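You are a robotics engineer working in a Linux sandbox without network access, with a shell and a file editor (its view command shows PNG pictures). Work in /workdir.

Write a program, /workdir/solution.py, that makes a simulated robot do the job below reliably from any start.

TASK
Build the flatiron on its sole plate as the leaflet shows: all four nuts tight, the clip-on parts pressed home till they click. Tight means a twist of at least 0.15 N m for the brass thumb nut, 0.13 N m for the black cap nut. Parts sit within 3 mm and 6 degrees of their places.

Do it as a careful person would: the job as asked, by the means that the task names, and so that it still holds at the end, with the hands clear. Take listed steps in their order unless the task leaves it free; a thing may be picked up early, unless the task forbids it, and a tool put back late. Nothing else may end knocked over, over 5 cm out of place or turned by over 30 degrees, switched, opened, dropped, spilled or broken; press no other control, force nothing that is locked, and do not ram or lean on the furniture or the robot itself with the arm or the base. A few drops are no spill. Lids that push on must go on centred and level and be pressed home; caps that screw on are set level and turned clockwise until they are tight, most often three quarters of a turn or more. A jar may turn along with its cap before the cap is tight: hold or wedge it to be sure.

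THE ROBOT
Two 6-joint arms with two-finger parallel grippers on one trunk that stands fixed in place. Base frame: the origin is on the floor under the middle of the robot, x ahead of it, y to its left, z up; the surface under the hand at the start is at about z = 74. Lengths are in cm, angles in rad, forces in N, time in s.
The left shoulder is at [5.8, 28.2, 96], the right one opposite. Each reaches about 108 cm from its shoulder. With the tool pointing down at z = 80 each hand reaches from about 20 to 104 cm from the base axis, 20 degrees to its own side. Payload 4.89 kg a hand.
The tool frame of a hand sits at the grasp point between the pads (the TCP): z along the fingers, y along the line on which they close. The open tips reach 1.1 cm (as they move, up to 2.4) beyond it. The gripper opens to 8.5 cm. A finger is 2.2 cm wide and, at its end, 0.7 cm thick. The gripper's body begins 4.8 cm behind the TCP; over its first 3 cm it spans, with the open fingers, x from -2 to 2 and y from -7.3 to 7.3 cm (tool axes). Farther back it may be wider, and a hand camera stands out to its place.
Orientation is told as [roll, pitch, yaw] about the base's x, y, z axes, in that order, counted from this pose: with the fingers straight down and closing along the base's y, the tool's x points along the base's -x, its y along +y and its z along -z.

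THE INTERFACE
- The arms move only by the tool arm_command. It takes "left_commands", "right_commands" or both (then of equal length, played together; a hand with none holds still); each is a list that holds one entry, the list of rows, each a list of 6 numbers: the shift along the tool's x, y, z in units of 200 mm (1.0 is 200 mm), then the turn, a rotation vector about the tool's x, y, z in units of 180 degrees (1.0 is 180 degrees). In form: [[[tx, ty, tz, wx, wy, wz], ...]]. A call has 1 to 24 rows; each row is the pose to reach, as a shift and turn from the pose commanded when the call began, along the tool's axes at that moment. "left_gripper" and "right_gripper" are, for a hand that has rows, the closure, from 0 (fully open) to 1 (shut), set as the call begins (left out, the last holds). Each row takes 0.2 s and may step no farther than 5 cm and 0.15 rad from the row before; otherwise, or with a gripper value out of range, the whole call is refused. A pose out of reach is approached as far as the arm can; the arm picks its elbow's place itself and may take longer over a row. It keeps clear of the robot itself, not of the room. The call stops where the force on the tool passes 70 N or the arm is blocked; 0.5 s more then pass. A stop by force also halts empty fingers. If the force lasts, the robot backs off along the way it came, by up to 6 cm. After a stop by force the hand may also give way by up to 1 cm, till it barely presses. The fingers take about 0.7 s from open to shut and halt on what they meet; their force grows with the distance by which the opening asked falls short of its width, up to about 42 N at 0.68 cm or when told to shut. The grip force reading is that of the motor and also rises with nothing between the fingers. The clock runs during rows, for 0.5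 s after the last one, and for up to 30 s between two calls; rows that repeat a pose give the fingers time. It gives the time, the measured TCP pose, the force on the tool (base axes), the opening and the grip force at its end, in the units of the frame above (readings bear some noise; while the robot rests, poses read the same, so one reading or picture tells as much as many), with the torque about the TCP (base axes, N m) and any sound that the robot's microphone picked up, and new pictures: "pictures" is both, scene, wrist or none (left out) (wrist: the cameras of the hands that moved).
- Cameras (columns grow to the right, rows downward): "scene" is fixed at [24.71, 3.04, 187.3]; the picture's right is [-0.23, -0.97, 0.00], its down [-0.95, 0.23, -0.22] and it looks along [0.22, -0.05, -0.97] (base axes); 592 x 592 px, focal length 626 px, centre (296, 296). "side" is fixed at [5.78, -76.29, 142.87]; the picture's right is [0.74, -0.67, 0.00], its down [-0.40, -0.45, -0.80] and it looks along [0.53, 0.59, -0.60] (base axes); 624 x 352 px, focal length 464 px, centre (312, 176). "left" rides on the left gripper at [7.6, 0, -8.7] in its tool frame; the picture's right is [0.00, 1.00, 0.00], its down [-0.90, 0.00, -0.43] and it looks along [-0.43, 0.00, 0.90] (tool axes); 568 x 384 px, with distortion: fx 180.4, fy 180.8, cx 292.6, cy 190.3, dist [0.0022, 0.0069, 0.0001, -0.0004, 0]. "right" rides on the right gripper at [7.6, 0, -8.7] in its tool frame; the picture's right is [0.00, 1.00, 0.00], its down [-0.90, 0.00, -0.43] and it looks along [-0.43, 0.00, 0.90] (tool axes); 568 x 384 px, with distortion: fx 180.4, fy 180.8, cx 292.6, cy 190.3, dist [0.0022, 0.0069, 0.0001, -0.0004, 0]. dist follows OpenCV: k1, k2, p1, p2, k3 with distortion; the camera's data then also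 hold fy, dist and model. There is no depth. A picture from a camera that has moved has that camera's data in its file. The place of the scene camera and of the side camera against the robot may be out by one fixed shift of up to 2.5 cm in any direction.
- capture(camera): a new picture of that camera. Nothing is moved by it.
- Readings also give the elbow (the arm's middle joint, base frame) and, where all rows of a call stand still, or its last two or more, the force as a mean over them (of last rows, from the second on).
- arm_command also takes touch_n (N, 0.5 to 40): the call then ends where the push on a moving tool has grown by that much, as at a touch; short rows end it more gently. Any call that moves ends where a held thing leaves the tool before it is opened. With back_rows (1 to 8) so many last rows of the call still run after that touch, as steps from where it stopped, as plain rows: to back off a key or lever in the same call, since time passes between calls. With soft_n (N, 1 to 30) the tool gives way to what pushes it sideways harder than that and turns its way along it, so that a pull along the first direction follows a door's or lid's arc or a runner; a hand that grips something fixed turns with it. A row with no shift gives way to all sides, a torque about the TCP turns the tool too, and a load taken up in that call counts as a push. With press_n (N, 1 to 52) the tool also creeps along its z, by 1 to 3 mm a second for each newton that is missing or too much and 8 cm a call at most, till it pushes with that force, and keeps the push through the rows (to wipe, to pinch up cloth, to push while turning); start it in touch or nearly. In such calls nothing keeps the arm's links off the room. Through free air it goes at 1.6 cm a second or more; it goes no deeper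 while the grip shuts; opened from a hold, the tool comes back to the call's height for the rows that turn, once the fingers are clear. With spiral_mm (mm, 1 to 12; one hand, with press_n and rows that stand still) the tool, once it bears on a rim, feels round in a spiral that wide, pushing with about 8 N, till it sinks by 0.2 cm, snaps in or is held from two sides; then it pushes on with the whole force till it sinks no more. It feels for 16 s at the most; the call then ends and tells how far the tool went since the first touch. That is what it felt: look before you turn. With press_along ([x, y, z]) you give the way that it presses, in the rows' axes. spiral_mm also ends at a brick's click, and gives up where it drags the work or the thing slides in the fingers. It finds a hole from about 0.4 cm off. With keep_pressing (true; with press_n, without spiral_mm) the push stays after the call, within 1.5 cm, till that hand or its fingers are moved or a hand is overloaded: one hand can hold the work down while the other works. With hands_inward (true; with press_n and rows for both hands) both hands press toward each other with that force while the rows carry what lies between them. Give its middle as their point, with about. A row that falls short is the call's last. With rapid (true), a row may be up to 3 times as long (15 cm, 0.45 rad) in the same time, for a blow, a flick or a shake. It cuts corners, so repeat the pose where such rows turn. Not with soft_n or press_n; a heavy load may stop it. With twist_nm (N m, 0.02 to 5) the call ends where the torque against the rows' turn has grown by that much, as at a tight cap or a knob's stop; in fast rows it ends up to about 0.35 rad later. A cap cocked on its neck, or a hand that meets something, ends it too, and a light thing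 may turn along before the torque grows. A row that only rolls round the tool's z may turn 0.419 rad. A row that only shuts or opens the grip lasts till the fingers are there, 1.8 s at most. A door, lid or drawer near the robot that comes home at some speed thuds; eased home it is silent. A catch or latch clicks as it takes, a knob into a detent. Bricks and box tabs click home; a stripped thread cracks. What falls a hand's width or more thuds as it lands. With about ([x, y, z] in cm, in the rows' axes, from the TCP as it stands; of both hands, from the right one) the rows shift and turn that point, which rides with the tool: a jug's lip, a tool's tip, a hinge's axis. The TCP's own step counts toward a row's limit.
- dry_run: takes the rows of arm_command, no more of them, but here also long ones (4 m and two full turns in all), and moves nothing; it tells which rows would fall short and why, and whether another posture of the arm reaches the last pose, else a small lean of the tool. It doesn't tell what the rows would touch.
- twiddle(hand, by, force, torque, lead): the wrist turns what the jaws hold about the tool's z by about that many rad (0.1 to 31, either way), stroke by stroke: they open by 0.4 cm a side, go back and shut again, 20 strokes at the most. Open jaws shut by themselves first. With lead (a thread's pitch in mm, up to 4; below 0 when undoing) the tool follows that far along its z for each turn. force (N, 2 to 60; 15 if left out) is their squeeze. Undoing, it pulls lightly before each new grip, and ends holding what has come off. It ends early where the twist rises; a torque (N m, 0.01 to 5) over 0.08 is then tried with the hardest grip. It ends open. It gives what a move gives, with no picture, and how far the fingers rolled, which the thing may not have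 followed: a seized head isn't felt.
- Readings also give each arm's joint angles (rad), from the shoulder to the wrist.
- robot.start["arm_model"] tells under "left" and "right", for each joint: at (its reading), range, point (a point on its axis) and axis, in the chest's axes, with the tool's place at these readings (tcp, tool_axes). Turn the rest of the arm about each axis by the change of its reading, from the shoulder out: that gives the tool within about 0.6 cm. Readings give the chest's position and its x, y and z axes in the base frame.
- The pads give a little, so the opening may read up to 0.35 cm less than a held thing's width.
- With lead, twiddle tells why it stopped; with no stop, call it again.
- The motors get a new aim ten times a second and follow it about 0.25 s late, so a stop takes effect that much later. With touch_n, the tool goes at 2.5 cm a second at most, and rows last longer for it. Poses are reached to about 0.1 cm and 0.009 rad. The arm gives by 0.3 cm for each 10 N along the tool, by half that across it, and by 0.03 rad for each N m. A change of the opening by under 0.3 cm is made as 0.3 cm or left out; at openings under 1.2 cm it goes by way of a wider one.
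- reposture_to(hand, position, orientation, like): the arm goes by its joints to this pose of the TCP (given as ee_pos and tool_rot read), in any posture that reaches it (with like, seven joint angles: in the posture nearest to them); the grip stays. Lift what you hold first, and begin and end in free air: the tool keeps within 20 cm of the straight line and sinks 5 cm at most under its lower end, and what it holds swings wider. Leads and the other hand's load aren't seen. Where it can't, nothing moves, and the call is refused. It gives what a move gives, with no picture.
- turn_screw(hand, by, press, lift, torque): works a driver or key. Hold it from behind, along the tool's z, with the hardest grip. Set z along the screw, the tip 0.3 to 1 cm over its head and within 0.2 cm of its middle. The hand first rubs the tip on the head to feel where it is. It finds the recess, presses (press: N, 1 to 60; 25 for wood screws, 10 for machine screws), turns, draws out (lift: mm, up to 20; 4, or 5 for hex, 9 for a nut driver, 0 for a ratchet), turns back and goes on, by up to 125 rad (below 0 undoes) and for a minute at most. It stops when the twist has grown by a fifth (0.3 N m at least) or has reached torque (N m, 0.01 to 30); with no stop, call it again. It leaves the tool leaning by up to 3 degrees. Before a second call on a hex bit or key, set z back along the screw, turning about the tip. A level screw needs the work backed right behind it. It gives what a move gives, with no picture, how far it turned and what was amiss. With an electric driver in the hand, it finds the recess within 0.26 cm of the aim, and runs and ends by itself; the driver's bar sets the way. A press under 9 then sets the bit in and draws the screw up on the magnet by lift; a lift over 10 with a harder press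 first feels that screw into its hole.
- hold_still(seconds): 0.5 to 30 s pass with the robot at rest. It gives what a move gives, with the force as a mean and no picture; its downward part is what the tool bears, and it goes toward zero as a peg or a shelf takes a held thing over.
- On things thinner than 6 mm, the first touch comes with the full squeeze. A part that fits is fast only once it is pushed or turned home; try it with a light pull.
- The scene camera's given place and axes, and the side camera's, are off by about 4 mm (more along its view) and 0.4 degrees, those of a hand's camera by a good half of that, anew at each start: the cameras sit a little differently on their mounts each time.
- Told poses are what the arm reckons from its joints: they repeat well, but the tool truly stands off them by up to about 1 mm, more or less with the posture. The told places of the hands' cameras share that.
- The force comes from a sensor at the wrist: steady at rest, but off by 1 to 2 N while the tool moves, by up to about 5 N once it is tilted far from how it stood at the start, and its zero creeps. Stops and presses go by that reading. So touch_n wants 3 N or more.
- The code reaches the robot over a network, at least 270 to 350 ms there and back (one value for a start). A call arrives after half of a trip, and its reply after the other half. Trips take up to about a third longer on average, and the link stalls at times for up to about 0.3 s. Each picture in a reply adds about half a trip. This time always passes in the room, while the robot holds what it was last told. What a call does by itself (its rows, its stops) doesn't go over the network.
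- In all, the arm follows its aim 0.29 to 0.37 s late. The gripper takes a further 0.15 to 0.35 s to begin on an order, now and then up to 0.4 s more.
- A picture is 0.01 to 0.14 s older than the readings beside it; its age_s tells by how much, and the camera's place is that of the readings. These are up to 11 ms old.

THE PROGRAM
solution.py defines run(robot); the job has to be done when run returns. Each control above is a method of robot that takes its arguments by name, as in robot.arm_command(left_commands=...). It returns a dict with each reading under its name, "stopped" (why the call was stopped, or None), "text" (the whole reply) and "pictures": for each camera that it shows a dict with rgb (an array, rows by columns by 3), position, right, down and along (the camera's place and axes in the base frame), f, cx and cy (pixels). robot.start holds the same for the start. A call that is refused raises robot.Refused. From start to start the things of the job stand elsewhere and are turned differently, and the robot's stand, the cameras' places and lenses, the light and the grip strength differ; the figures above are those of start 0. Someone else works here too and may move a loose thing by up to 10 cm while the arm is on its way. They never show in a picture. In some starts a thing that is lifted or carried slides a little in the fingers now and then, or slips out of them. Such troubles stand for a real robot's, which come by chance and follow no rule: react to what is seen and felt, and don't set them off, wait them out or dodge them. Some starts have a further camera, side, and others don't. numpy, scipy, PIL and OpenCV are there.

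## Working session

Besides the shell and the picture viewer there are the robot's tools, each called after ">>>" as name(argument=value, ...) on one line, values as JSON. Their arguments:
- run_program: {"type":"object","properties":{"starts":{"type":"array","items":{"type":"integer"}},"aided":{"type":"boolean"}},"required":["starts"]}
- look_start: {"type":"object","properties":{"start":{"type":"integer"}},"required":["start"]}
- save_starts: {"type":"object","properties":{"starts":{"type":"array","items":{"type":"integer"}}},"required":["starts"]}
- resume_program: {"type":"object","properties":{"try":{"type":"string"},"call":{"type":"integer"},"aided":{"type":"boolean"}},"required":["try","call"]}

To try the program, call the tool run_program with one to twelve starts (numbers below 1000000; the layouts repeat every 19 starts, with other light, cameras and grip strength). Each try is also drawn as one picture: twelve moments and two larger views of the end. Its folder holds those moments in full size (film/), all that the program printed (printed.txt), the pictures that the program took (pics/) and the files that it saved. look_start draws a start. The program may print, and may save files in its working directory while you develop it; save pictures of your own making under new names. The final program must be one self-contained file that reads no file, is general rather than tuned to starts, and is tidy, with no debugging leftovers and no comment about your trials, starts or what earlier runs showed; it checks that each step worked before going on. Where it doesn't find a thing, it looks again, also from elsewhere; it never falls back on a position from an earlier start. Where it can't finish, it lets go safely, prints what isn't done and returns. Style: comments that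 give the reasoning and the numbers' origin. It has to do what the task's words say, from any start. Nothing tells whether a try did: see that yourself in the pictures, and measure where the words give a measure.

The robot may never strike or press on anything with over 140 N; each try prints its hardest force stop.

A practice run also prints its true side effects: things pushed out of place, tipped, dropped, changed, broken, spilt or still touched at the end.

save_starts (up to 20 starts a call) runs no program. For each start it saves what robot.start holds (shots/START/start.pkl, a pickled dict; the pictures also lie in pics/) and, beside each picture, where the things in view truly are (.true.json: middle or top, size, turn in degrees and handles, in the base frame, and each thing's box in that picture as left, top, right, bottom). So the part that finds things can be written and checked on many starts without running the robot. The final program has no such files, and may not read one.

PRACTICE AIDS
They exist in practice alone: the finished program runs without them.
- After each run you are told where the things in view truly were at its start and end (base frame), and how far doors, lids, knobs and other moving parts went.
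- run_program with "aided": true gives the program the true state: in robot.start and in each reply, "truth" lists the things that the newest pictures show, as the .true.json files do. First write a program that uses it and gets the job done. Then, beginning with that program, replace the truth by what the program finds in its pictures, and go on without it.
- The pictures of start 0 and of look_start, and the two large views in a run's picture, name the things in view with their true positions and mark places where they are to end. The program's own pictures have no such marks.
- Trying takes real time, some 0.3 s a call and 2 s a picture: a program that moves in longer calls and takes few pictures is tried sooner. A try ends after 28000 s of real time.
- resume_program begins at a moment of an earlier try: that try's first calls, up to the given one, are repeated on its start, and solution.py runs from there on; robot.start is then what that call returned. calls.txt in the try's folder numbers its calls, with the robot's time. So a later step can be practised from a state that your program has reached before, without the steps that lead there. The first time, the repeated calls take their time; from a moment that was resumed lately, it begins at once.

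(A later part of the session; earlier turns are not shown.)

```bash
cd /workdir; cat src/f_bench.py src/g_plan.py
```

```text
# ----------------------------------------------------------------------------
# What is known of the bench
# ----------------------------------------------------------------------------

def calibrate(arm, thing, views):
    """Fits the camera's mount and a thing's pose together; the told mount is off by a few mm."""
    stiffness = np.diag(1 / np.square([0.1] * 3 + [1] * 3 + [0.01] * 3 + [0.3] * 3))
    T, moved = thing.T, np.zeros(12)
    for reach, width in ((8, 6), (8, 5), (6, 4), (5, 3), (4, 2), (3, 1.5), (3, 1.2), (3, 1.2)):
        H, g = stiffness.copy(), -stiffness @ moved
        for view in views:
            view.camera = view.tool @ arm.mount
            edges = Edges(thing.kind, T, [view], reach)
            offset, clear = edges.nearest(width)
            weight = clear * edges.length * trust(offset, width) / width
            J = np.c_[edges.motion(T[:3, 3], np.eye(3)), -edges.motion(view.eye, view.camera[:3, :3])]
            H += J.T @ (J * weight[:, None])
            g += J.T @ (weight * offset)
        step = np.linalg.solve(H, g)
        T = nudged(T, T[:3, 3], np.eye(3), step[:6])
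        arm.mount = arm.mount @ pose(step[9:], step[6:9])
        moved += step
    for view in views:
        view.camera = view.tool @ arm.mount
    thing.T = T


class Bench:
    def __init__(self, robot):
        self.left, self.right = self.arms = Arm(robot, 'left'), Arm(robot, 'right')
        self.board = self.leaflet = None
        self.built = []  # the sole plate and what is on it
        self.loose = []
        self.mistakes = []  # things that a close look did not bear out
        self.origin = None  # where the part that was taken last had lain, in the board's frame
        self.surveys = 0

    @property
    def iron(self):
        return self.built[0].T

    @property
    def fixed(self):
        return self.built + [Thing(STUDS, self.iron), self.leaflet]

    def ground(self, *without):
        return Ground(self.board, [thing for thing in self.fixed + self.loose if thing not in without])

    def other(self, arm):
        return self.right if arm is self.left else self.left

    def park(self, arm):
        if not arm.parked and self.board is not None:
            arm.travel(arm.parking, self.ground())

    def take_turn(self, arm):
        self.park(self.other(arm))

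    def arms_for(self, point):
        """Both arms, the nearer one first."""
        return self.arms if point[1] > self.board[1, 3] else self.arms[::-1]

    def go_near(self, arm, T, point):
        """Goes to a pose, or as far above it as the things below need. If that is out of reach, the hand is swung
        about a point that it faces, which brings the wrist nearer or farther. Tells whether it got there."""
        ground = self.ground()
        axis = unit(np.cross(EZ, T[:3, 3] - arm.chain.points[0]))
        swings = itertools.product((0, -0.12, 0.12, -0.25, 0.25, -0.4, 0.4), (0, -0.3, 0.3))
        for lean, spin in sorted(swings, key=lambda swing: abs(swing[0]) + 0.5 * abs(swing[1])):
            goal = pose(point, lean * axis) @ turned(z=spin) @ pose(-point) @ T
            goal = shifted(goal, max(0, ground.headroom(carry(goal, arm.cloud))) * EZ)
            if arm.chain.solve(goal) is not None and arm.chain.solve(shifted(goal, 5 * EZ), 0.06) is not None:
                arm.travel(goal, ground)
                return True
        return False

    def look_at(self, arm, point, poses):
        return [arm.look() for T in poses if self.go_near(arm, T, point)]

    def find_board(self):
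        """Looks down from 40 cm, where each camera takes in half of the table, and from farther out if need be.

        A hand that holds something only moves aside, low over the board, where a slip would do no harm.
        """
        for arm in self.arms:
            if arm.held:
                aside = np.r_[self.board[:2, 3] + (-5, 30 * arm.sign), BOARD_TOP + 12]
                self.go_near(arm, pose(aside, arm.aim[:3, :3]), aside)
        views = []
        for x in (66, 48, 80):
            for arm in (arm for arm in self.arms if not arm.held):
                T = pose((x, 26 * arm.sign, 114)) @ DOWN
                arm.move(T) if self.board is None else arm.travel(T, self.ground())
                views.append(arm.look())
            board = find_board(views) if len(views) > 2 else None
            if board is not None:
                keep('overview', views)  #DEV
                self.built = self.built or [Thing(SOLE, board @ SOLE_ON_BOARD)]
                self.place_board(board)
                self.leaflet = Thing(LEAFLET, find_leaflet(views, board))
                return
        raise Trouble('the board is not to be seen')

    def place_board(self, board):
        """If someone has moved the board, what is on it has gone along."""
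        by = board @ SOLE_ON_BOARD @ inv(self.iron)
        for thing in self.built + self.loose * bool(gap(by @ self.iron, self.iron)[0] > 0.7):
            thing.T = by @ thing.T
        self.board = board

    def sweep(self, arm):
        """Four views from 20 cm up that cover the arm's half of the board and the table round it.

        Each survey takes them from other places, so that what was hidden or in shadow shows.
        """
        self.take_turn(arm)
        offset = (0, -3, 3)[self.surveys % 3]
        places = [(x + offset, arm.sign * (y - offset), 19) for x, y in ((-5, 12), (13, 12), (13, 34), (-5, 34))]
        return [arm.look() for place in carry(self.board, places) if self.go_near(arm, pose(place) @ DOWN, place)]

    def find_loose(self, kinds, views):
        self.place_board(fit(BOARD, self.board, views, LEVEL, (6, 4, 2)))
        self.loose = find_all(kinds, views, Ground(self.board, self.built), self.fixed, self.mistakes)
        keep('survey', views, self.board, self.iron, self.leaflet.T, self.loose)  #DEV
        log('survey', agreement(BOARD, self.board, views), self.board[:2, 3], [(t.kind.name, round(float(t.score), 2)) for t in self.loose])  #DEV

    def calibrate(self, arm):
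        """Views the clearest plate on the arm's side with the hand turned and tilted in several ways."""
        self.take_turn(arm)
        plates = [thing for thing in self.loose if thing.kind in (INSULATOR, DECK, PRESSURE_PLATE)]
        if not plates:
            raise Trouble('no plate is to be seen')
        thing = max(plates, key=lambda thing: thing.score + (self.arms_for(thing.centre)[0] is arm))
        ways = ((0, 0.45, 0, 0), (0, 0, 0.45, 0), (0, -0.45, 0, 0), (-1.4, 0, 0, 0.3),
                (-2.4, 0, 0, -0.3), (0, 0, 0, 0), (1.4, 0, 0, -0.3), (2.4, 0, 0, 0.3))
        views = self.look_at(arm, thing.centre, [
            arm.facing(thing.centre, turned(z=-yaw * arm.sign) @ DOWN @ turned(roll, pitch), 17, aside)
            for yaw, roll, pitch, aside in ways])
        views = [view.behind(other.screen for other in self.loose if other is not thing) for view in views]
        keep(f'calib_{arm.side}', views, arm.mount, thing)  #DEV
        told = arm.mount
        calibrate(arm, thing, views)
        scores = [agreement(thing.kind, thing.T, [view]) for view in views]
        log('calibrated', arm.side, thing.kind.name, (inv(told) @ arm.mount)[:3, 3], rotvec(inv(told) @ arm.mount), np.array(scores))  #DEV
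        if len(views) < 6 or sorted(scores)[1] < 0.5 * thing.score:
            arm.mount = told
            raise Trouble(f'the views of the {thing.kind.name} do not agree')
        arm.calibrated = True

    def survey(self, kinds):
        """Finds the board and the loose parts, and at first calibrates the cameras on the way."""
        self.find_board()
        views = {arm: self.sweep(arm) for arm in self.arms}
        self.surveys += 1
        if not all(arm.calibrated for arm in self.arms):
            self.find_loose([kind for kind in kinds if kind.large], sum(views.values(), []))
            for arm in self.arms[::-1]:
                if not arm.calibrated:
                    self.calibrate(arm)
                    for view in views[arm]:
                        view.camera = view.tool @ arm.mount
        self.find_loose(kinds, sum(views.values(), []))

    def inspect(self, arm, thing):
        """Makes sure of a loose part and its pose from three close views, which take in both of its ends."""
        self.take_turn(arm)
        kind, T = thing.kind, thing.T
        axis = T[:3, 0] if kind.large else T[:3, 2] if abs(T[2, 2]) < 0.7 else EY
        turn = turned(z=wrapped(2 * heading(axis) - PI) / 2) @ DOWN
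        views = self.look_at(arm, thing.centre, [arm.facing(thing.centre, turn, 16 if kind.large else 13, aside, ahead)
                                                 for aside, ahead in ((0.65, 0), (0, 0.3), (-0.65, 0))])
        if len(views) < 2:
            raise Trouble(f'the {kind.name} is out of reach')
        loose = [other.screen for other in self.loose if other is not thing]
        charts = Charts(kind, views, self.ground(thing), loose)
        found = identify(charts, thing.centre[:2], loose + [other.screen for other in self.built], T)
        keep(f'inspect_{kind.name}', views, found, T)  #DEV
        log('inspect', kind.name, found.score, 'was', thing.score, 'moved', norm(found.centre - thing.centre), found.centre, 'tilt', np.degrees(np.arccos(found.T[2, 2].clip(-1, 1))))  #DEV
        if found.score < max(0.25, 0.6 * thing.score):
            self.mistakes.append(thing)
            raise Trouble(f'the {kind.name} is not where it was')
        thing.T, thing.score = found.T, max(found.score, 0.9 * thing.score)

    def views_of(self, arm, thing, turn):
        """Two views of the whole of a part on the iron, from either side, with the hand turned as it works there."""
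        distance = max(13, 1.12 * np.ptp(thing.cloud @ turn[:3, 0]))
        top = np.r_[thing.centre[:2], thing.cloud[:, 2].max() - 1]
        views = self.look_at(arm, top, [arm.facing(top, turn, distance, aside) for aside in (0.5, -0.5)])
        if len(views) < 2:
            raise Trouble('the iron is out of reach')
        return views

    def measure(self, thing, views):
        """A part of the iron as the views show it; what was fitted after it may hide it."""
        later = self.built[self.built.index(thing) + 1:]
        views = [view.behind(other.screen for other in later) for view in views]
        T = fit(thing.kind, thing.T, views, FLAT, (5, 3, 2))
        return Thing(thing.kind, T, agreement(thing.kind, T, views))


# ----------------------------------------------------------------------------
# Choosing how to hold a part and where to put it down
# ----------------------------------------------------------------------------

class Grasp:
    """The tool's pose in a part's frame. The tips reach by depth beyond the middle of the grip."""

    def __init__(self, grip, approach, side, depth, offset=0.0):
        self.grip, self.width = grip, grip.width
        across = side * grip.across
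        self.T = pose(grip.middle, np.c_[np.cross(across, approach), across, approach])
        self.T = self.T @ pose((offset, 0, depth - tip(grip.width)))


class Hold:
    """The grasp that a hand has on what it holds."""

    def __init__(self, arm):
        self.width, self.T = round(arm.width, 1), inv(arm.held.T)


def fitting_grasps(kind):
    return [Grasp(grip, -EZ, side, grip.middle[2] - grip.tips)
            for grip in kind.grips if grip.tips is not None for side in (1, -1)]


class Station:
    """The hand on a part that has the pose T: how wide the fingers can open there, and what speaks against it."""

    def __init__(self, arm, ground, T, grasp, backs=(0,), raised=0.0):
        self.T, self.grasp, self.tool = T, grasp, T @ grasp.T
        self.cost = np.inf
        poses = [shifted(self.tool @ pose(-back * EZ), raised * EZ) for back in backs]
        misses = sum((np.array(gap(self.tool, miss)) < (2.5, 0.5)).all() for miss in arm.misses)
        # Play between pad and part, and margin round the hand, from ample to tight.
        for cost, (play, margin) in enumerate(((0.7, 0.5), (0.55, 0.25), (0.35, 0.25), (0.3, 0))):
            self.opening = min(grasp.width + 2 * play, WIDEST)
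            # The tips reach farthest once they are shut, and may then graze what the part lies on.
            checks = [(shifted(poses[0], 0.08 * EZ), grasp.width)] + [(P, self.opening) for P in poses]
            if all(ground.overlap(carry(P, gripper_cloud(width)), margin) < -0.04 for P, width in checks):
                self.joints = arm.chain.solve(self.tool)
                around = poses[-1], shifted(poses[-1], 10 * EZ)
                if self.joints is not None and all(arm.chain.solve(P, 0.06) is not None for P in around):
                    self.cost = cost + 6 * misses + 0.2 * np.abs(self.joints - arm.chain.home)[4:].sum()
                return


def cheapest(options):
    best = min(options, key=lambda option: option.cost, default=None)
    return best if best and np.isfinite(best.cost) else None


def same_poses(thing):
    """The poses in which a part looks as it does; of one on its side, only those that keep its y level."""
    twins = thing.kind.twins if thing.T[2, 2] ** 2 > 0.5 else [np.eye(4), turned(z=PI)][:2 - thing.kind.spin % 2]
    return [thing.T @ twin for twin in twins]


def plan_pick(arm, ground, thing, grasp):
    """The hand comes in along its fingers, so that line has to be free as well."""
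    return cheapest(Station(arm, ground, T, grasp, (0, 1.5, 3.5)) for T in same_poses(thing))


def plan_seat(arm, ground, kind, seat, grasp):
    """The fingers may end a little short: the part is let go 0.5 cm above its seat at the most."""
    return cheapest(Station(arm, ground, seat @ twin, grasp, raised=0.5) for twin in kind.twins)


class Plan:
    """Where an arm takes a part and where it brings it: to its seat, to a clear spot, or to the other hand,
    which then has a plan of its own."""

    def __init__(self, arm, pick, place, cost=0.0, to_seat=False):
        self.arm, self.pick, self.place, self.to_seat = arm, pick, place, to_seat
        self.cost = cost + pick.cost + place.cost if pick and place else np.inf
        self.then = None


def plan_fit(arm, ground, thing, seat):
    """Takes a part that stands more or less upright straight to its seat."""
    if thing.T[2, 2] < 0.75:
        return None
    kind = thing.kind
    return cheapest(Plan(arm, plan_pick(arm, ground, thing, grasp), plan_seat(arm, ground, kind, seat, grasp),
                         0.0 if kind is DIAL else 1.5 * kind.grips.index(grasp.grip), to_seat=True)
                    for grasp in fitting_grasps(kind))


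DEPTHS = (1.0, 0.7, 0.45, 0.25, 0.05, -0.15)


@functools.cache
def turning_grasps(kind, rest):
    """Grasps with which a part can be put down in its rest of that number, best first.

    The hand leans one way as it takes the part and the other way as it lets go. Each grasp comes with
    the part's pose above a floor at height 0. Where the fingers would meet the floor first, the part
    drops the last millimetres, or is let go leaning by less than half of what would topple it.
    """
    rest = kind.rests[rest]
    up = rest[2, :3]
    found = []
    for grip in kind.grips:
        if abs(grip.across @ up) > 0.2:
            continue
        aside = np.cross(grip.across, up)
        for way, lean, short in itertools.product((1, -1), np.arange(0, 1.15, 0.09), (0, 0.12, 0.24, 0.36)):
            approach = -np.cos(lean) * up - way * np.sin(lean) * aside
            T = rest @ pose(turn=-way * short * grip.across)
            base = carry(rest, kind.shape.corners - kind.shape.centroid)
            foot = base[base[:, 2] < base[:, 2].min() + 0.05]
            if short > min(lean, 0.5 * np.arctan2(np.abs(foot @ (rest[:3, :3] @ aside)).max(), -foot[0, 2])):
                continue
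            T = shifted(T, -carry(T, kind.shape.corners)[:, 2].min() * EZ)
            for side, depth, offset in itertools.product((1, -1), DEPTHS, np.arange(-3, 4) * 0.25):
                grasp = Grasp(grip, approach, side, depth, offset)
                drop = max(0.0, 0.12 - lowest_point(T @ grasp.T, grip.width))
                if drop < 0.35:
                    cost = 6 * short + 8 * drop + 3 * (1 - depth) ** 2 + 3 * (depth < 0) + 2 * offset ** 2 + 0.5 * lean
                    found.append((cost + 0.2 * norm(grip.middle - kind.shape.centroid), grasp, shifted(T, drop * EZ)))
    return sorted(found, key=lambda option: option[0])


def lowest_point(tool, width):
    return min((shape.corners @ tool[2, :3]).min() for shape in (fingers(width), HAND)) + tool[2, 3]


def turning_picks(arm, ground, thing, rest):
    """The best few of the turning grasps that the part allows where it lies, each as a station and a pose."""
    kind, floor = thing.kind, ground.under(thing.cloud).min()
    found = []
    for cost, grasp, T in turning_grasps(kind, next(k for k, way in enumerate(kind.rests) if way is rest)):
        if found and cost > min(option[0] for option in found):
            break
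        tools = (T @ grasp.T for T in same_poses(thing))
        if any(tool[2, 2] < -0.45 and lowest_point(tool, grasp.width) > floor + 0.12 for tool in tools):
            pick = plan_pick(arm, ground, thing, grasp)
            if pick:
                found.append((cost + 0.6 * pick.cost, pick, T))
    return [option[1:] for option in sorted(found, key=lambda option: option[0])[:4]]


def clear_spots(arm, ground, thing, T, grasp, joints, away=0.0):
    """Stations at clear spots on the board near the part, with room round them for either hand to work.

    With its fingers down, an arm works freely from 37 to 85 cm off its first axis.
    """
    shape = thing.kind.shape
    spots = carry(ground.board, np.mgrid[-13:14:2, -39:40:2, 0:1].reshape(3, -1).T)
    spots = spots[(ground.under(spots, 3.0) < BOARD_TOP + 0.02) & (norm(spots - thing.centre, axis=1) > away)]
    for side in (1, -1):
        spots = spots[np.abs(norm(spots[:, :2] - arm.chain.points[0, :2] * (1, side), axis=1) - 61) < 24]
    # A leaning hand needs room, so spots away from the iron and the leaflet come first.
    crowding = np.maximum(ground.under(spots, 9.0) - SOLE_TOP - 3, 0)
    costs = norm(spots - thing.centre, axis=1) + 0.5 * norm(spots - ground.board[:3, 3], axis=1) + 2 * crowding
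    options = []
    for spot in spots[np.argsort(costs)]:
        for yaw in np.arange(8) * PI / 4:
            there = pose(spot, (0, 0, yaw)) @ shifted(T, -carry(T, shape.centroid) * (1, 1, 0))
            points = carry(there, shape.cloud)
            if ground.under(points, 1.5).max() < BOARD_TOP + 0.02 and ground.under(points).min() > BOARD_TOP - 0.02:
                place = Station(arm, ground, there, grasp)
                if np.isfinite(place.cost):
                    place.cost += 0.15 * np.abs(place.joints - joints).sum() + 0.02 * norm(spot - thing.centre)
                    options.append(place)
        if len(options) > 30:
            break
    return sorted(options, key=lambda place: place.cost)


def plan_turn(arm, ground, thing, rest, away, usable):
    """Takes a part and puts it down on the board in the given way, where it will be usable."""
    kind = thing.kind
    plans = (Plan(arm, pick, place) for pick, T in turning_picks(arm, ground, thing, rest)
             for place in clear_spots(arm, ground, thing, T, pick.grasp, pick.joints, away))
    return next((plan for plan in itertools.islice(plans, 30)
                 if usable(Thing(kind, ground.settle(kind.shape, levelled(kind, plan.place.T), tips=())))), None)


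def plan_clear(arm, ground, thing, away, usable=bool):
    """Takes a part to a clear spot, lying in the way that needs the least turning."""
    kind = thing.kind
    for rest in sorted(kind.rests, key=lambda rest: -max((thing.T @ twin)[2, :3] @ rest[2, :3] for twin in kind.twins)):
        plan = rest is not UPSIDE_DOWN and plan_turn(arm, ground, thing, rest, away, usable)
        if plan:
            return plan
    return None


def plan_hand_over(giver, taker, ground, thing, seat):
    """The handle lies on its side and is too long to be turned between the fingers. So one hand takes it by one
    end of its grip and leans it halfway over, and the other takes it from its top."""
    side = np.sign(thing.T[2, 1])
    top, flank = unit(np.array([0, -giver.sign, 1.0])), side * unit(np.array([0, giver.sign, 1.0]))
    grasps = [(Grasp(grip, -side * EY, way, depth), depth)
              for grip, way, depth in itertools.product(HANDLE.grips[2:], (1, -1), (0.9, 0.5))]
    for ahead, height in itertools.product((-3, 3), (92, 98)):
        meeting = pose((ground.board[0, 3] + ahead, 0, height), np.c_[np.cross(flank, top), flank, top]) @ pose(-5 * EZ)
        given = cheapest(Plan(giver, plan_pick(giver, ground, thing, grasp), Station(giver, ground, meeting, grasp),
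                              -2 * depth) for grasp, depth in grasps)
        taken = given and cheapest(
            Plan(taker, Station(taker, ground, meeting, grasp, (0, 10)), plan_seat(taker, ground, HANDLE, seat, grasp),
                 to_seat=True)
            for grasp in fitting_grasps(HANDLE) if norm(grasp.grip.middle - given.pick.grasp.grip.middle) > 4.2)
        if taken:
            given.then = taken
            return given
    return None


def plan_unload(arm, ground, origin):
    """A spot for what the hand holds, in the way to lie that leans the hand least, or else its old place.

    The thin plates go back on their rails, as they are hard to take from a flat top.
    """
    kind, grasp = arm.held.kind, Hold(arm)
    if kind in (HEATER, INSULATOR):
        rails = [ground.board @ pose((x, 29.8, 0.93), (0, 0, -PI / 2)) for x in range(-10, 11, 2)]
        station = cheapest(Station(arm, ground, T, grasp) for T in rails
                           if ground.overlap(carry(T, kind.shape.cloud), 1.5) < 0.05)
        if station:
            return station
    lying = max((rest @ twin for rest in kind.rests for twin in kind.twins), key=lambda T: -(T @ grasp.T)[2, 2])
    lowest = min(carry(lying, kind.shape.corners)[:, 2].min(), lowest_point(lying @ grasp.T, grasp.width) - 0.12)
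    thing = Thing(kind, arm.tool @ arm.held.T)
    return (cheapest(clear_spots(arm, ground, thing, shifted(lying, -lowest * EZ), grasp, arm.chain.home))
            or cheapest(Station(arm, ground, shifted(origin, z * EZ), grasp) for z in (0, 0.4)))


def plan_next(arms, ground, thing, seat):
    """The best thing to do with a part: to fit it as it lies, to stand it up where it can then be taken, or to
    bring it to a clear spot from where one of those will work."""
    def first(plans):
        return next(filter(None, plans), None)

    def fitting(thing):
        return first(plan_fit(arm, ground, thing, seat) for arm in arms)

    def standing(thing):
        if thing.kind is HANDLE:
            return first(plan_hand_over(*pair, ground, thing, seat) for pair in (arms, arms[::-1]))
        # An upright part that can't be fitted is in a bad place.
        return first(plan_turn(arm, ground, thing, UPRIGHT, 5 * (thing.T[2, 2] > 0.75), fitting) for arm in arms)

    def clearing(usable):
        return first(plan_clear(arm, ground, thing, 3, usable) for arm in arms)

    return (fitting(thing) or standing(thing) or clearing(lambda there: fitting(there) or standing(there))
            or clearing(bool))
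```

```bash
cd /workdir; cat src/h_hands.py; cat head.txt
```

```text
# ----------------------------------------------------------------------------
# Taking parts, turning them over and putting them down
# ----------------------------------------------------------------------------

def pick(bench, thing, plan):
    arm, station, kind, grasp = plan.arm, plan.pick, thing.kind, plan.pick.grasp
    bench.take_turn(arm)
    arm.open(station.opening)
    arm.travel(station.tool @ pose(-3.5 * EZ), bench.ground())
    # The part may have been moved while the arm was on its way.
    view = arm.look()
    seen = fit(kind, thing.T, [view], LEVEL, (4, 2))
    score = agreement(kind, seen, [view])
    keep(f'hover_{kind.name}', [view], Thing(kind, seen, score), thing.T)  #DEV
    log('hover', kind.name, score, (seen - thing.T)[:3, 3])  #DEV
    if score < 0.38 * thing.score or gap(seen, thing.T)[0] > 0.4:
        raise Trouble(f'the {kind.name} has moved')
    arm.misses.append(station.tool)
    if arm.touch(station.tool) and gap(arm.tool, station.tool)[0] > 0.25:
        raise Trouble(f'the fingers met something beside the {kind.name}')
    if not arm.close_on(grasp.width):
        raise Trouble(f'the fingers missed the {kind.name}')
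    arm.misses.pop()
    # The pads centre the part and line it up; only along them does it keep the place that was seen.
    miss = carry(inv(arm.tool) @ station.T, grasp.grip.middle) - carry(inv(grasp.T), grasp.grip.middle)
    arm.held = Thing(kind, shifted(inv(grasp.T), miss * (1, 0, 1)), thing.score)
    bench.origin = inv(bench.board) @ station.T
    bench.loose.remove(thing)
    arm.lift(4)


def check_held(arm):
    """Parts may slide in the fingers, downward and about the line of the grip; the picture tells how far."""
    held, view = arm.held, arm.look(past_load=False)
    kind, T, axes = held.kind, arm.tool @ held.T, arm.tool[:3, :3]
    pads = carry(arm.tool, (0, 0, tip(arm.width) - 0.5))
    slack = (0.02, 0.15, 0.02, 0.3, 0.03, 0.3) if kind.large else (0.01, 0.03, 0.01, 0.04, 0.02, 0.3)
    options = []
    for pitch, drop in itertools.product((0, 0.1, -0.1, 0.2, -0.2, 0.35, -0.35), (0, 0.3)):
        start = shifted(nudged(T, pads, axes, np.array([0, pitch, 0, 0, 0, 0])), -drop * EZ)
        seen = fit(kind, start, [view], slack, (4, 3, 2), axes)
        distance, angle = gap(T, seen)
        score = agreement(kind, seen, [view])
        options.append((score - 0.1 * distance - (0.1 if kind.large else 0.5) * angle, score, seen))
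    _, score, seen = max(options, key=lambda option: option[0])
    keep(f'held_{kind.name}', [view], Thing(kind, seen, score), T)  #DEV
    log('held', kind.name, agreement(kind, T, [view]), score, 'shift', carry(inv(arm.tool) @ seen, carry(inv(T), pads)) - carry(inv(arm.tool), pads), 'turn', rotvec(inv(arm.tool) @ seen @ inv(held.T)))  #DEV
    if score < 0.15:
        raise Trouble(f'the {kind.name} sits askew in the fingers')
    held.T = inv(arm.tool) @ seen


def put_down(bench, arm, station):
    held = arm.held
    goal = station.T @ inv(held.T)
    if arm.chain.solve(shifted(goal, 2 * EZ), 0.06) is None:
        goal = station.tool
    arm.travel(shifted(goal, 2 * EZ), bench.ground())
    arm.touch(shifted(goal, -0.05 * EZ), 0.15)
    resting = bench.ground().settle(held.kind.shape, levelled(held.kind, goal @ held.T), tips=())
    bench.loose.append(Thing(held.kind, resting, held.score))
    arm.let_go(station.opening)


def unload(bench, arm):
    station = plan_unload(arm, bench.ground(), bench.board @ bench.origin)
    if station is None:
        raise Trouble(f'there is no room to put the {arm.held.kind.name} down')
    put_down(bench, arm, station)


def relocate(bench, thing, plan):
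    pick(bench, thing, plan)
    check_held(plan.arm)
    put_down(bench, plan.arm, plan.place)


def set_aside(bench, thing):
    """Moves a part that is in another one's way; tells whether there was a way to."""
    for arm in bench.arms_for(thing.centre):
        bench.inspect(arm, thing)
        plan = plan_clear(arm, bench.ground(thing), thing, away=10)
        if plan:
            relocate(bench, thing, plan)
            return True
    return False


def hand_over(bench, thing, given):
    taken = given.then
    giver, taker, meeting = given.arm, taken.arm, given.place.T
    pick(bench, thing, given)
    ground = bench.ground()
    check_held(giver)
    giver.travel(meeting @ inv(giver.held.T), ground)
    check_held(giver)
    giver.settle(meeting @ inv(giver.held.T))
    taker.open(taken.pick.opening + 1)
    taker.travel(taken.pick.tool @ pose(-10 * EZ), ground)
    taker.move(taken.pick.tool @ pose(-4 * EZ))
    # The two arms' own reckonings differ by a few mm, so the second hand goes by what it sees.
    view = taker.look().behind([(fingers(round(giver.width, 1)), giver.tool)])
    seen = fit(thing.kind, giver.tool @ giver.held.T, [view], (0.02,) * 3 + (0.2,) * 3, (5, 3, 2))
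    keep('meeting', [view], Thing(thing.kind, seen, agreement(thing.kind, seen, [view])), meeting)  #DEV
    log('meeting', agreement(thing.kind, seen, [view]), (seen - meeting)[:3, 3], rotvec(inv(meeting) @ seen))  #DEV
    if agreement(thing.kind, seen, [view]) < 0.2:
        raise Trouble(f'the {thing.kind.name} is not where the hands were to meet')
    if taker.touch(seen @ taken.pick.grasp.T) or not taker.close_on(taken.pick.grasp.width):
        raise Trouble(f'the second hand missed the {thing.kind.name}')
    giver.held, taker.held = None, Thing(thing.kind, inv(taken.pick.grasp.T), thing.score)
    giver.open(given.pick.opening + 0.6)
    giver.move(giver.aim @ pose(-12 * EZ), 2.0)
    bench.park(giver)


def tidy_up(bench):
    """Gets both hands clear and empty. What a hand holds is put down on the board, wherever that is now."""
    for arm in sorted(bench.arms, key=lambda arm: arm.held is not None):
        arm.rest()
        if arm.held:
            arm.lift(5)
        elif not arm.parked:
            arm.open(arm.width + 0.6)
            with contextlib.suppress(Trouble):
                arm.move(arm.aim @ pose(-4 * EZ), 1.0)
            bench.park(arm)
    for arm in bench.arms:
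        if arm.held:
            bench.find_board()
            bench.take_turn(arm)
            unload(bench, arm)
            bench.park(arm)
"""Builds the flatiron on its sole plate, in the order of the leaflet.

The hand cameras find the board and the parts: by colour and silhouette first, then by fitting each
part's shape to the edges in close views. Parts that lie on their side are stood up, and each one is
looked at again in the fingers, lowered by touch and then pressed till it clicks or turned till it is
tight. Whenever a check fails, the hands are emptied and the bench is surveyed afresh.
"""
```

```bash
cd /workdir; cat src/i_task.py
```

```text
# ----------------------------------------------------------------------------
# The leaflet's steps
# ----------------------------------------------------------------------------

class Step:
    """A part and its seat on the iron.

    parent:  the part that shows best where the seat is, and is therefore measured first
    engaged: the part has found its way in once it is no higher than this above its seat
    clips:   whether it has to be pressed home
    twist:   the torque at which a nut counts as tight
    """

    def __init__(self, kind, seat, parent, engaged, clips=False, twist=0.0):
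        self.kind, self.seat, self.parent, self.engaged = kind, pose(seat), parent, engaged
        self.clips, self.twist = clips, twist
        self.done = False
        self.brought = False  # whether the part has been over its seat, so that it may have stayed there


def leaflet_steps():
    """The seats' heights are the sums of the parts' thicknesses. A clip begins to bear 0.3 to 0.4 cm above its
    seat and a nut meets its thread at 0.5 cm, whereas a part that has missed stands at 0.6 cm or more."""
    return [
        Step(HEATER, (0, 0, 0), SOLE, 0.7),
        Step(INSULATOR, (0, 0, 0.4), SOLE, 0.7),
        Step(PRESSURE_PLATE, (0, 0, 0.8), SOLE, 0.4),
        Step(BRASS_NUT, (STUD, 0, 1.4), SOLE, 0.7, twist=0.15),
        Step(BRASS_NUT, (-STUD, 0, 1.4), SOLE, 0.7, twist=0.15),
        Step(TERMINAL, (-6.6, 0, 1.4), SOLE, 0.35, clips=True),
        Step(FUSE, (-2.0, -2.15, 1.84), SOLE, 0.6, clips=True),
        Step(THERMOSTAT, (0, 0, 1.4), SOLE, 0.35, clips=True),
        Step(COVER, (0, 0, 0), SOLE, 0.3),
        Step(DECK, (0, 0, 3.5), COVER, 0.3),
        Step(CAP_NUT, (STUD, 0, 4.2), DECK, 0.7, twist=0.13),
        Step(CAP_NUT, (-STUD, 0, 4.2), DECK, 0.7, twist=0.13),
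        Step(DIAL, (0, 0, 4.2), DECK, 0.55, clips=True),
        Step(HANDLE, (0, 0, 4.2), DECK, 0.45, clips=True),
        Step(LAMP, (6.52, 0, 9.67), HANDLE, 0.55, clips=True),
        Step(HEEL_REST, (-8.57, 0, 4.95), HANDLE, 0.7, clips=True),
        Step(CORD_GUARD, (-6.63, 0, 9.67), HANDLE, 0.55, clips=True),
    ]


class Job:
    ATTEMPTS = 6

    def __init__(self, robot):
        self.bench = Bench(robot)
        self.steps = leaflet_steps()

    def parent(self, step):
        return next(thing for thing in self.bench.built if thing.kind is step.parent)

    def seat(self, step):
        parent_seat = next((other.seat for other in self.steps if other.kind is step.parent), np.eye(4))
        return self.parent(step).T @ inv(parent_seat) @ step.seat

    def fetch(self, step):
        """Brings the step's part into a hand in a way that it can be fitted; gives that hand's plan."""
        for _ in range(6):
            things = [thing for thing in self.bench.loose if thing.kind is step.kind]
            if not things:
                raise Trouble(f'the {step.kind.name} is not to be seen')
            plan = self.take(step, max(things, key=lambda thing: thing.score + 0.3 * thing.T[2, 2]))
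            if plan:
                return plan
        raise Trouble(f'the {step.kind.name} does not stay upright')

    def take(self, step, thing):
        """Takes the part and gives the plan for fitting it, or else frees it or turns it over and gives None."""
        bench = self.bench
        arms = bench.arms_for(thing.centre)
        bench.inspect(arms[0], thing)
        if any(set_aside(bench, other) for other in bench.loose if other.lies_on(thing)):
            return None
        plan = plan_next(arms, bench.ground(thing), thing, self.seat(step))
        if plan and plan.arm is not arms[0]:
            # The arms' own reckonings differ by a few mm, so each goes by its own camera.
            bench.inspect(plan.arm, thing)
            plan = plan_next(arms[::-1], bench.ground(thing), thing, self.seat(step))
        if not plan:
            neighbours = sorted((other for other in bench.loose if other is not thing), key=thing.distance)
            if not any(set_aside(bench, other) for other in neighbours if thing.distance(other) < 5):
                raise Trouble(f'there is no way to take the {step.kind.name}')
            return None
        log('plan', plan.arm.side, 'fit' if plan.to_seat else 'hand over' if plan.then else 'relocate', plan.pick.cost, plan.place.cost, 'lean', [round(float(np.arccos(min(1, -s.tool[2, 2]))), 2) for s in (plan.pick, plan.place)])  #DEV
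        if plan.to_seat:
            pick(bench, thing, plan)
            return plan
        (hand_over if plan.then else relocate)(bench, thing, plan)
        return plan.then

    def line_up(self, step, plan):
        """Holds the part just above its seat, which is measured with the hand turned as it will work there."""
        bench, arm, parent = self.bench, plan.arm, self.parent(step)
        check_held(arm)
        views = bench.views_of(arm, parent, pose(turn=plan.place.tool[:3, :3]))
        seen = bench.measure(parent, views)
        keep(f'parent_{parent.kind.name}', views, seen, parent.T)  #DEV
        log('parent', parent.kind.name, seen.score, seen.T[:3, 3], (seen.T - parent.T)[:3, 3], heading(seen.T[:, 0]))  #DEV
        # The handle's rounded edges show less clearly than those of the plates.
        if seen.score < (0.3 if parent.kind is HANDLE else 0.42):
            raise Trouble(f'the {parent.kind.name} is not where it was')
        parent.T = seen.T
        seat = min((self.seat(step) @ twin for twin in step.kind.twins), key=lambda T: gap(T, plan.place.T)[1])
        if step.kind is DIAL:
            # The thermostat has play in its pocket, so its spindle may stand 0.2 cm off the middle of the deck's hole.
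            spindle = fit(SPINDLE, seat, views, (1e-4, 1e-4, 1e-4, 1, 1, 0.1), (4, 2, 2))
            log('spindle', agreement(SPINDLE, spindle, views), (spindle - seat)[:3, 3])  #DEV
            if agreement(SPINDLE, spindle, views) > 0.4 and gap(spindle, seat)[0] < 0.35:
                seat = shifted(seat, (spindle - seat)[:3, 3] * (1, 1, 0))
        ground = bench.ground()
        lift = max(ground.overlap(carry(seat, step.kind.shape.cloud), 0.25), 0.6) + 0.8
        step.brought = True
        arm.travel(shifted(seat @ inv(arm.held.T), (lift + 0.5) * EZ), ground)
        check_held(arm)
        arm.settle(shifted(seat @ inv(arm.held.T), lift * EZ))
        return seat

    def lower(self, step, arm, seat):
        """Lowers the part until it touches. If it is still too high, a light push helps it past a chamfer or into
        a funnel, and failing that the hand feels round for the hole."""
        def height():
            return (arm.tool @ arm.held.T - seat)[2, 3]

        arm.touch(shifted(arm.aim, (-0.15 - height()) * EZ), 0.15)
        log('lowered', (arm.tool @ arm.held.T - seat)[:3, 3])  #DEV
        for search in ({}, {'spiral_mm': 3}, {'spiral_mm': 3}, {'spiral_mm': 5}):
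            if height() > step.engaged:
                arm.press(11, **search)
                if step.kind.large:
                    check_held(arm)
                log('spiralled' if search else 'pushed', (arm.tool @ arm.held.T - seat)[:3, 3], arm.force)  #DEV
        if height() > step.engaged:
            raise Trouble(f'the {step.kind.name} does not go in')

    def insert(self, step, plan):
        """Gets the part into its seat. While the hand still has it, a miss needs only a new look at the iron."""
        for attempts_left in (2, 1, 0):
            try:
                seat = self.line_up(step, plan)
                checkpoint(self, 'lined', plan, seat)  #DEV
                self.lower(step, plan.arm, seat)
                return seat
            except Trouble as trouble:
                if not (attempts_left and plan.arm.held):
                    raise
                print(f'{trouble}; lining up again')
                log('TROUBLE in hand', trouble)  #DEV
                plan.arm.rest()
                plan.arm.lift(6)
                self.bench.find_board()
                self.bench.take_turn(plan.arm)

    @property
    def clicked(self):
        """Each clip snaps once as it goes home. If a push pops another one out, that has to snap in again too."""
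        return sum(arm.clicks for arm in self.bench.arms) > 0

    def press_home(self, arm):
        """Clips take 5 to 45 N; 52 N is the most that the robot presses with."""
        for force in (22, 52, 52):
            if not self.clicked:
                arm.press(force)
                log('pressed', force, arm.tool[:3, 3], self.clicked)  #DEV

    def push_home(self, step, arm, seat, turn):
        """Presses on the part's top with the shut fingers, off its middle if a neighbour stands higher."""
        ground = self.bench.ground()
        top = carry(seat, step.kind.shape.corners)[:, 2].max()
        tools = (shifted(turn, (*carry(seat, x * EX)[:2], top + tip(0))) for x in (0, -0.6, 0.6))
        tool = min(tools, key=lambda T: max(ground.overlap(carry(T, gripper_cloud(0)), 0.25), -0.1))
        arm.open(0)
        arm.travel(shifted(tool, 1.5 * EZ), ground)
        if not arm.touch(shifted(tool, -0.4 * EZ), 0.15):
            raise Trouble(f'the {step.kind.name} is not in its seat')
        log('top', arm.tool[:3, 3] - tool[:3, 3])  #DEV
        self.press_home(arm)
        arm.lift(4)
        arm.rest()

    @staticmethod
    def nut_tool(nut, seat, turn):
        """Where the hand turns a nut: the finger tips stay 0.7 cm above its seat, clear of the pockets."""
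        return shifted(turn, (*nut.centre[:2], seat[2, 3] + 0.7 + tip(nut.kind.grips[0].width)))

    @staticmethod
    def tighten(step, arm, tool):
        """Turns a nut down: six turns at a pitch of 0.8 mm, so ten are ample. Tells whether it became tight.

        Half as much torque again as is needed covers the sensor's error, and it has to be met twice running.
        """
        stops = free = 0
        for _ in range(10):
            arm.settle(tool)
            if free == 5:
                break
            arm.call('twiddle', hand=arm.side, by=12.0, lead=0.8, torque=1.5 * step.twist)
            stops = stops + 1 if 'torque asked' in (arm.reply['stopped'] or '') else 0
            free += not arm.reply['stopped']
            if stops == 2:
                return True
        return False

    def take_off(self, step, arm, seat):
        """Takes back a nut that has missed its thread. A brass nut does if it is upside down, which does not show."""
        bench, kind = self.bench, step.kind
        nut = arm.held or Thing(kind, inv(arm.tool) @ shifted(seat, (arm.tool - seat)[:3, 3] * (1, 1, 0)), 0.6)
        arm.held = None
        if not arm.close_on(kind.grips[0].width) or arm.touch(shifted(arm.aim, 1.5 * EZ), 0.15, 8):
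            raise Trouble(f'the {kind.name} neither tightens nor comes off')
        arm.held, step.brought = nut, False
        arm.lift(4)
        unload(bench, arm)
        log('TAKEN OFF', kind.name)  #DEV
        if kind is BRASS_NUT:
            bench.loose[-1].T = about_middle(kind, bench.loose[-1].T, UPSIDE_DOWN)

    def look_at_seat(self, step, arm, seat, turn):
        """The part as it shows on or above its seat, and how far it stands out; None if it does not show there.

        The edges of the parts below it lie close by, so it counts as seated unless another pose is clearly better.
        """
        kind = step.kind
        views = self.bench.views_of(arm, Thing(kind, seat), turn)

        def fitted(height, slack):
            T = fit(kind, shifted(seat, height * EZ), views, slack, (5, 3, 2))
            return Thing(kind, T, agreement(kind, T, views))

        seated = fitted(0, LEVEL)
        other = max((fitted(height, FREE) for height in (0, 0.6, 1.3, 2.1, 3, 4, 5)), key=lambda thing: thing.score)
        seen = other if other.score > max(seated.score + 0.12, 0.3) else seated
        off = carry(inv(seat), seen.centre) - kind.shape.middle
        axis = 0 if kind is FUSE else 2
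        tilt = norm(np.cross(seen.T[:3, axis], seat[:3, axis]))
        keep(f'placed_{kind.name}', views, seen, seat)  #DEV
        log('PLACED', kind.name, seated.score, other.score, off, tilt, 'other', carry(inv(seat), other.centre) - kind.shape.middle)  #DEV
        if seen.score < 0.2 or norm(off[:2]) > 3:
            return None, np.inf
        return seen, max(off[2] + 0.5 * tilt * kind.shape.radius, norm(off[:2]) - 0.3)

    def complete(self, step, arm, seat, turn):
        """Makes sure of a part that has been let go. A clip's snap is proof enough; anything else is looked at."""
        for _ in range(2):
            if step.clips and not self.clicked:
                self.push_home(step, arm, seat, turn)
        if not (step.clips and self.clicked):
            seen, height = self.look_at_seat(step, arm, seat, turn)
            if height > 0.3 or step.clips and seen.score < 0.5:
                raise Trouble(f'the {step.kind.name} is not home')
        if step.clips:
            self.bench.left.clicks = self.bench.right.clicks = 0
        self.bench.built.append(Thing(step.kind, seat))
        step.done = True
        checkpoint(self, 'placed')  #DEV

    def do(self, step):
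        plan = self.fetch(step)
        arm, turn = plan.arm, levelled_hand(plan.place.tool)
        seat = self.insert(step, plan)
        # The fuse sinks deeper than the fingers can follow, and a gripped dial would lever the thermostat.
        if step.clips and step.kind not in (FUSE, DIAL):
            self.press_home(arm)
        if step.twist:
            # The thread stops a nut 0.4 cm above its seat; upside down, it slides right over it.
            nut = Thing(step.kind, arm.tool @ arm.held.T)
            if step.kind is BRASS_NUT and nut.T[2, 3] < seat[2, 3] + 0.15:
                return self.take_off(step, arm, seat)
            # The fingers open first, so that the nut levels itself on its thread.
            arm.held = None
            arm.open(arm.width + 0.8)
            if not self.tighten(step, arm, self.nut_tool(nut, seat, turn)):
                return self.take_off(step, arm, seat)
        arm.let_go(plan.place.opening)
        self.complete(step, arm, seat, turn)

    def take_up_again(self, step):
        """Finishes a part that has stayed in its seat. One that only lies on the iron counts as loose again."""
        bench, kind, seat = self.bench, step.kind, self.seat(step)
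        alike = [thing for thing in bench.loose if thing.kind is kind]
        elsewhere = [thing for thing in alike if norm(thing.centre - seat[:3, 3]) > 4]
        if sum(thing.score > 0.5 for thing in elsewhere) == sum(s.kind is kind and not s.done for s in self.steps):
            return
        ground = Ground(bench.board, bench.fixed)
        places = ((arm, plan_seat(arm, ground, kind, seat, grasp))
                  for arm in bench.arms_for(seat[:3, 3]) for grasp in fitting_grasps(kind))
        arm, place = next((option for option in places if option[1]), (None, None))
        if place is None:
            raise Trouble('the iron is out of reach')
        bench.take_turn(arm)
        turn = levelled_hand(place.tool)
        seen, height = self.look_at_seat(step, arm, seat, turn)
        surveyed = max((thing.score for thing in alike if thing not in elsewhere), default=0)
        if seen is None or seen.score < surveyed - 0.25:
            return
        bench.loose = [thing for thing in bench.loose if thing.kind is not kind] + elsewhere
        if height > step.engaged:
            bench.loose.append(seen)
            return
        if step.twist:
            tool = self.nut_tool(seen, seat, turn)
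            arm.open(place.opening)
            arm.travel(shifted(tool, 3.5 * EZ), bench.ground())
            if arm.touch(tool):
                raise Trouble(f'the fingers met something beside the {kind.name}')
            if not self.tighten(step, arm, tool):
                return self.take_off(step, arm, seat)
            arm.let_go(place.opening)
        self.complete(step, arm, seat, turn)

    def start_over(self, step):
        """Finds out afresh where everything is."""
        tidy_up(self.bench)
        self.bench.survey([other.kind for other in self.steps if not other.done])
        if step.brought:
            self.take_up_again(step)
            step.brought = False

    def run(self):
        unsure = not self.bench.surveys
        for step in self.steps:
            for _ in range(self.ATTEMPTS):
                try:
                    if unsure:
                        self.start_over(step)
                        unsure = False
                        checkpoint(self, 'surveyed')  #DEV
                    if not step.done:
                        self.do(step)
                except Trouble as trouble:
                    print(f'{trouble}; starting over with the {step.kind.name}')
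                    log('TROUBLE', trouble)  #DEV
                    unsure = True
            if not step.done:
                break
        self.finish()

    def finish(self):
        for _ in range(3):
            try:
                tidy_up(self.bench)
                break
            except Trouble as trouble:
                print(trouble)
        undone = [step.kind.name for step in self.steps if not step.done]
        print('not fitted: ' + ', '.join(undone) if undone else 'the flatiron is built')
```

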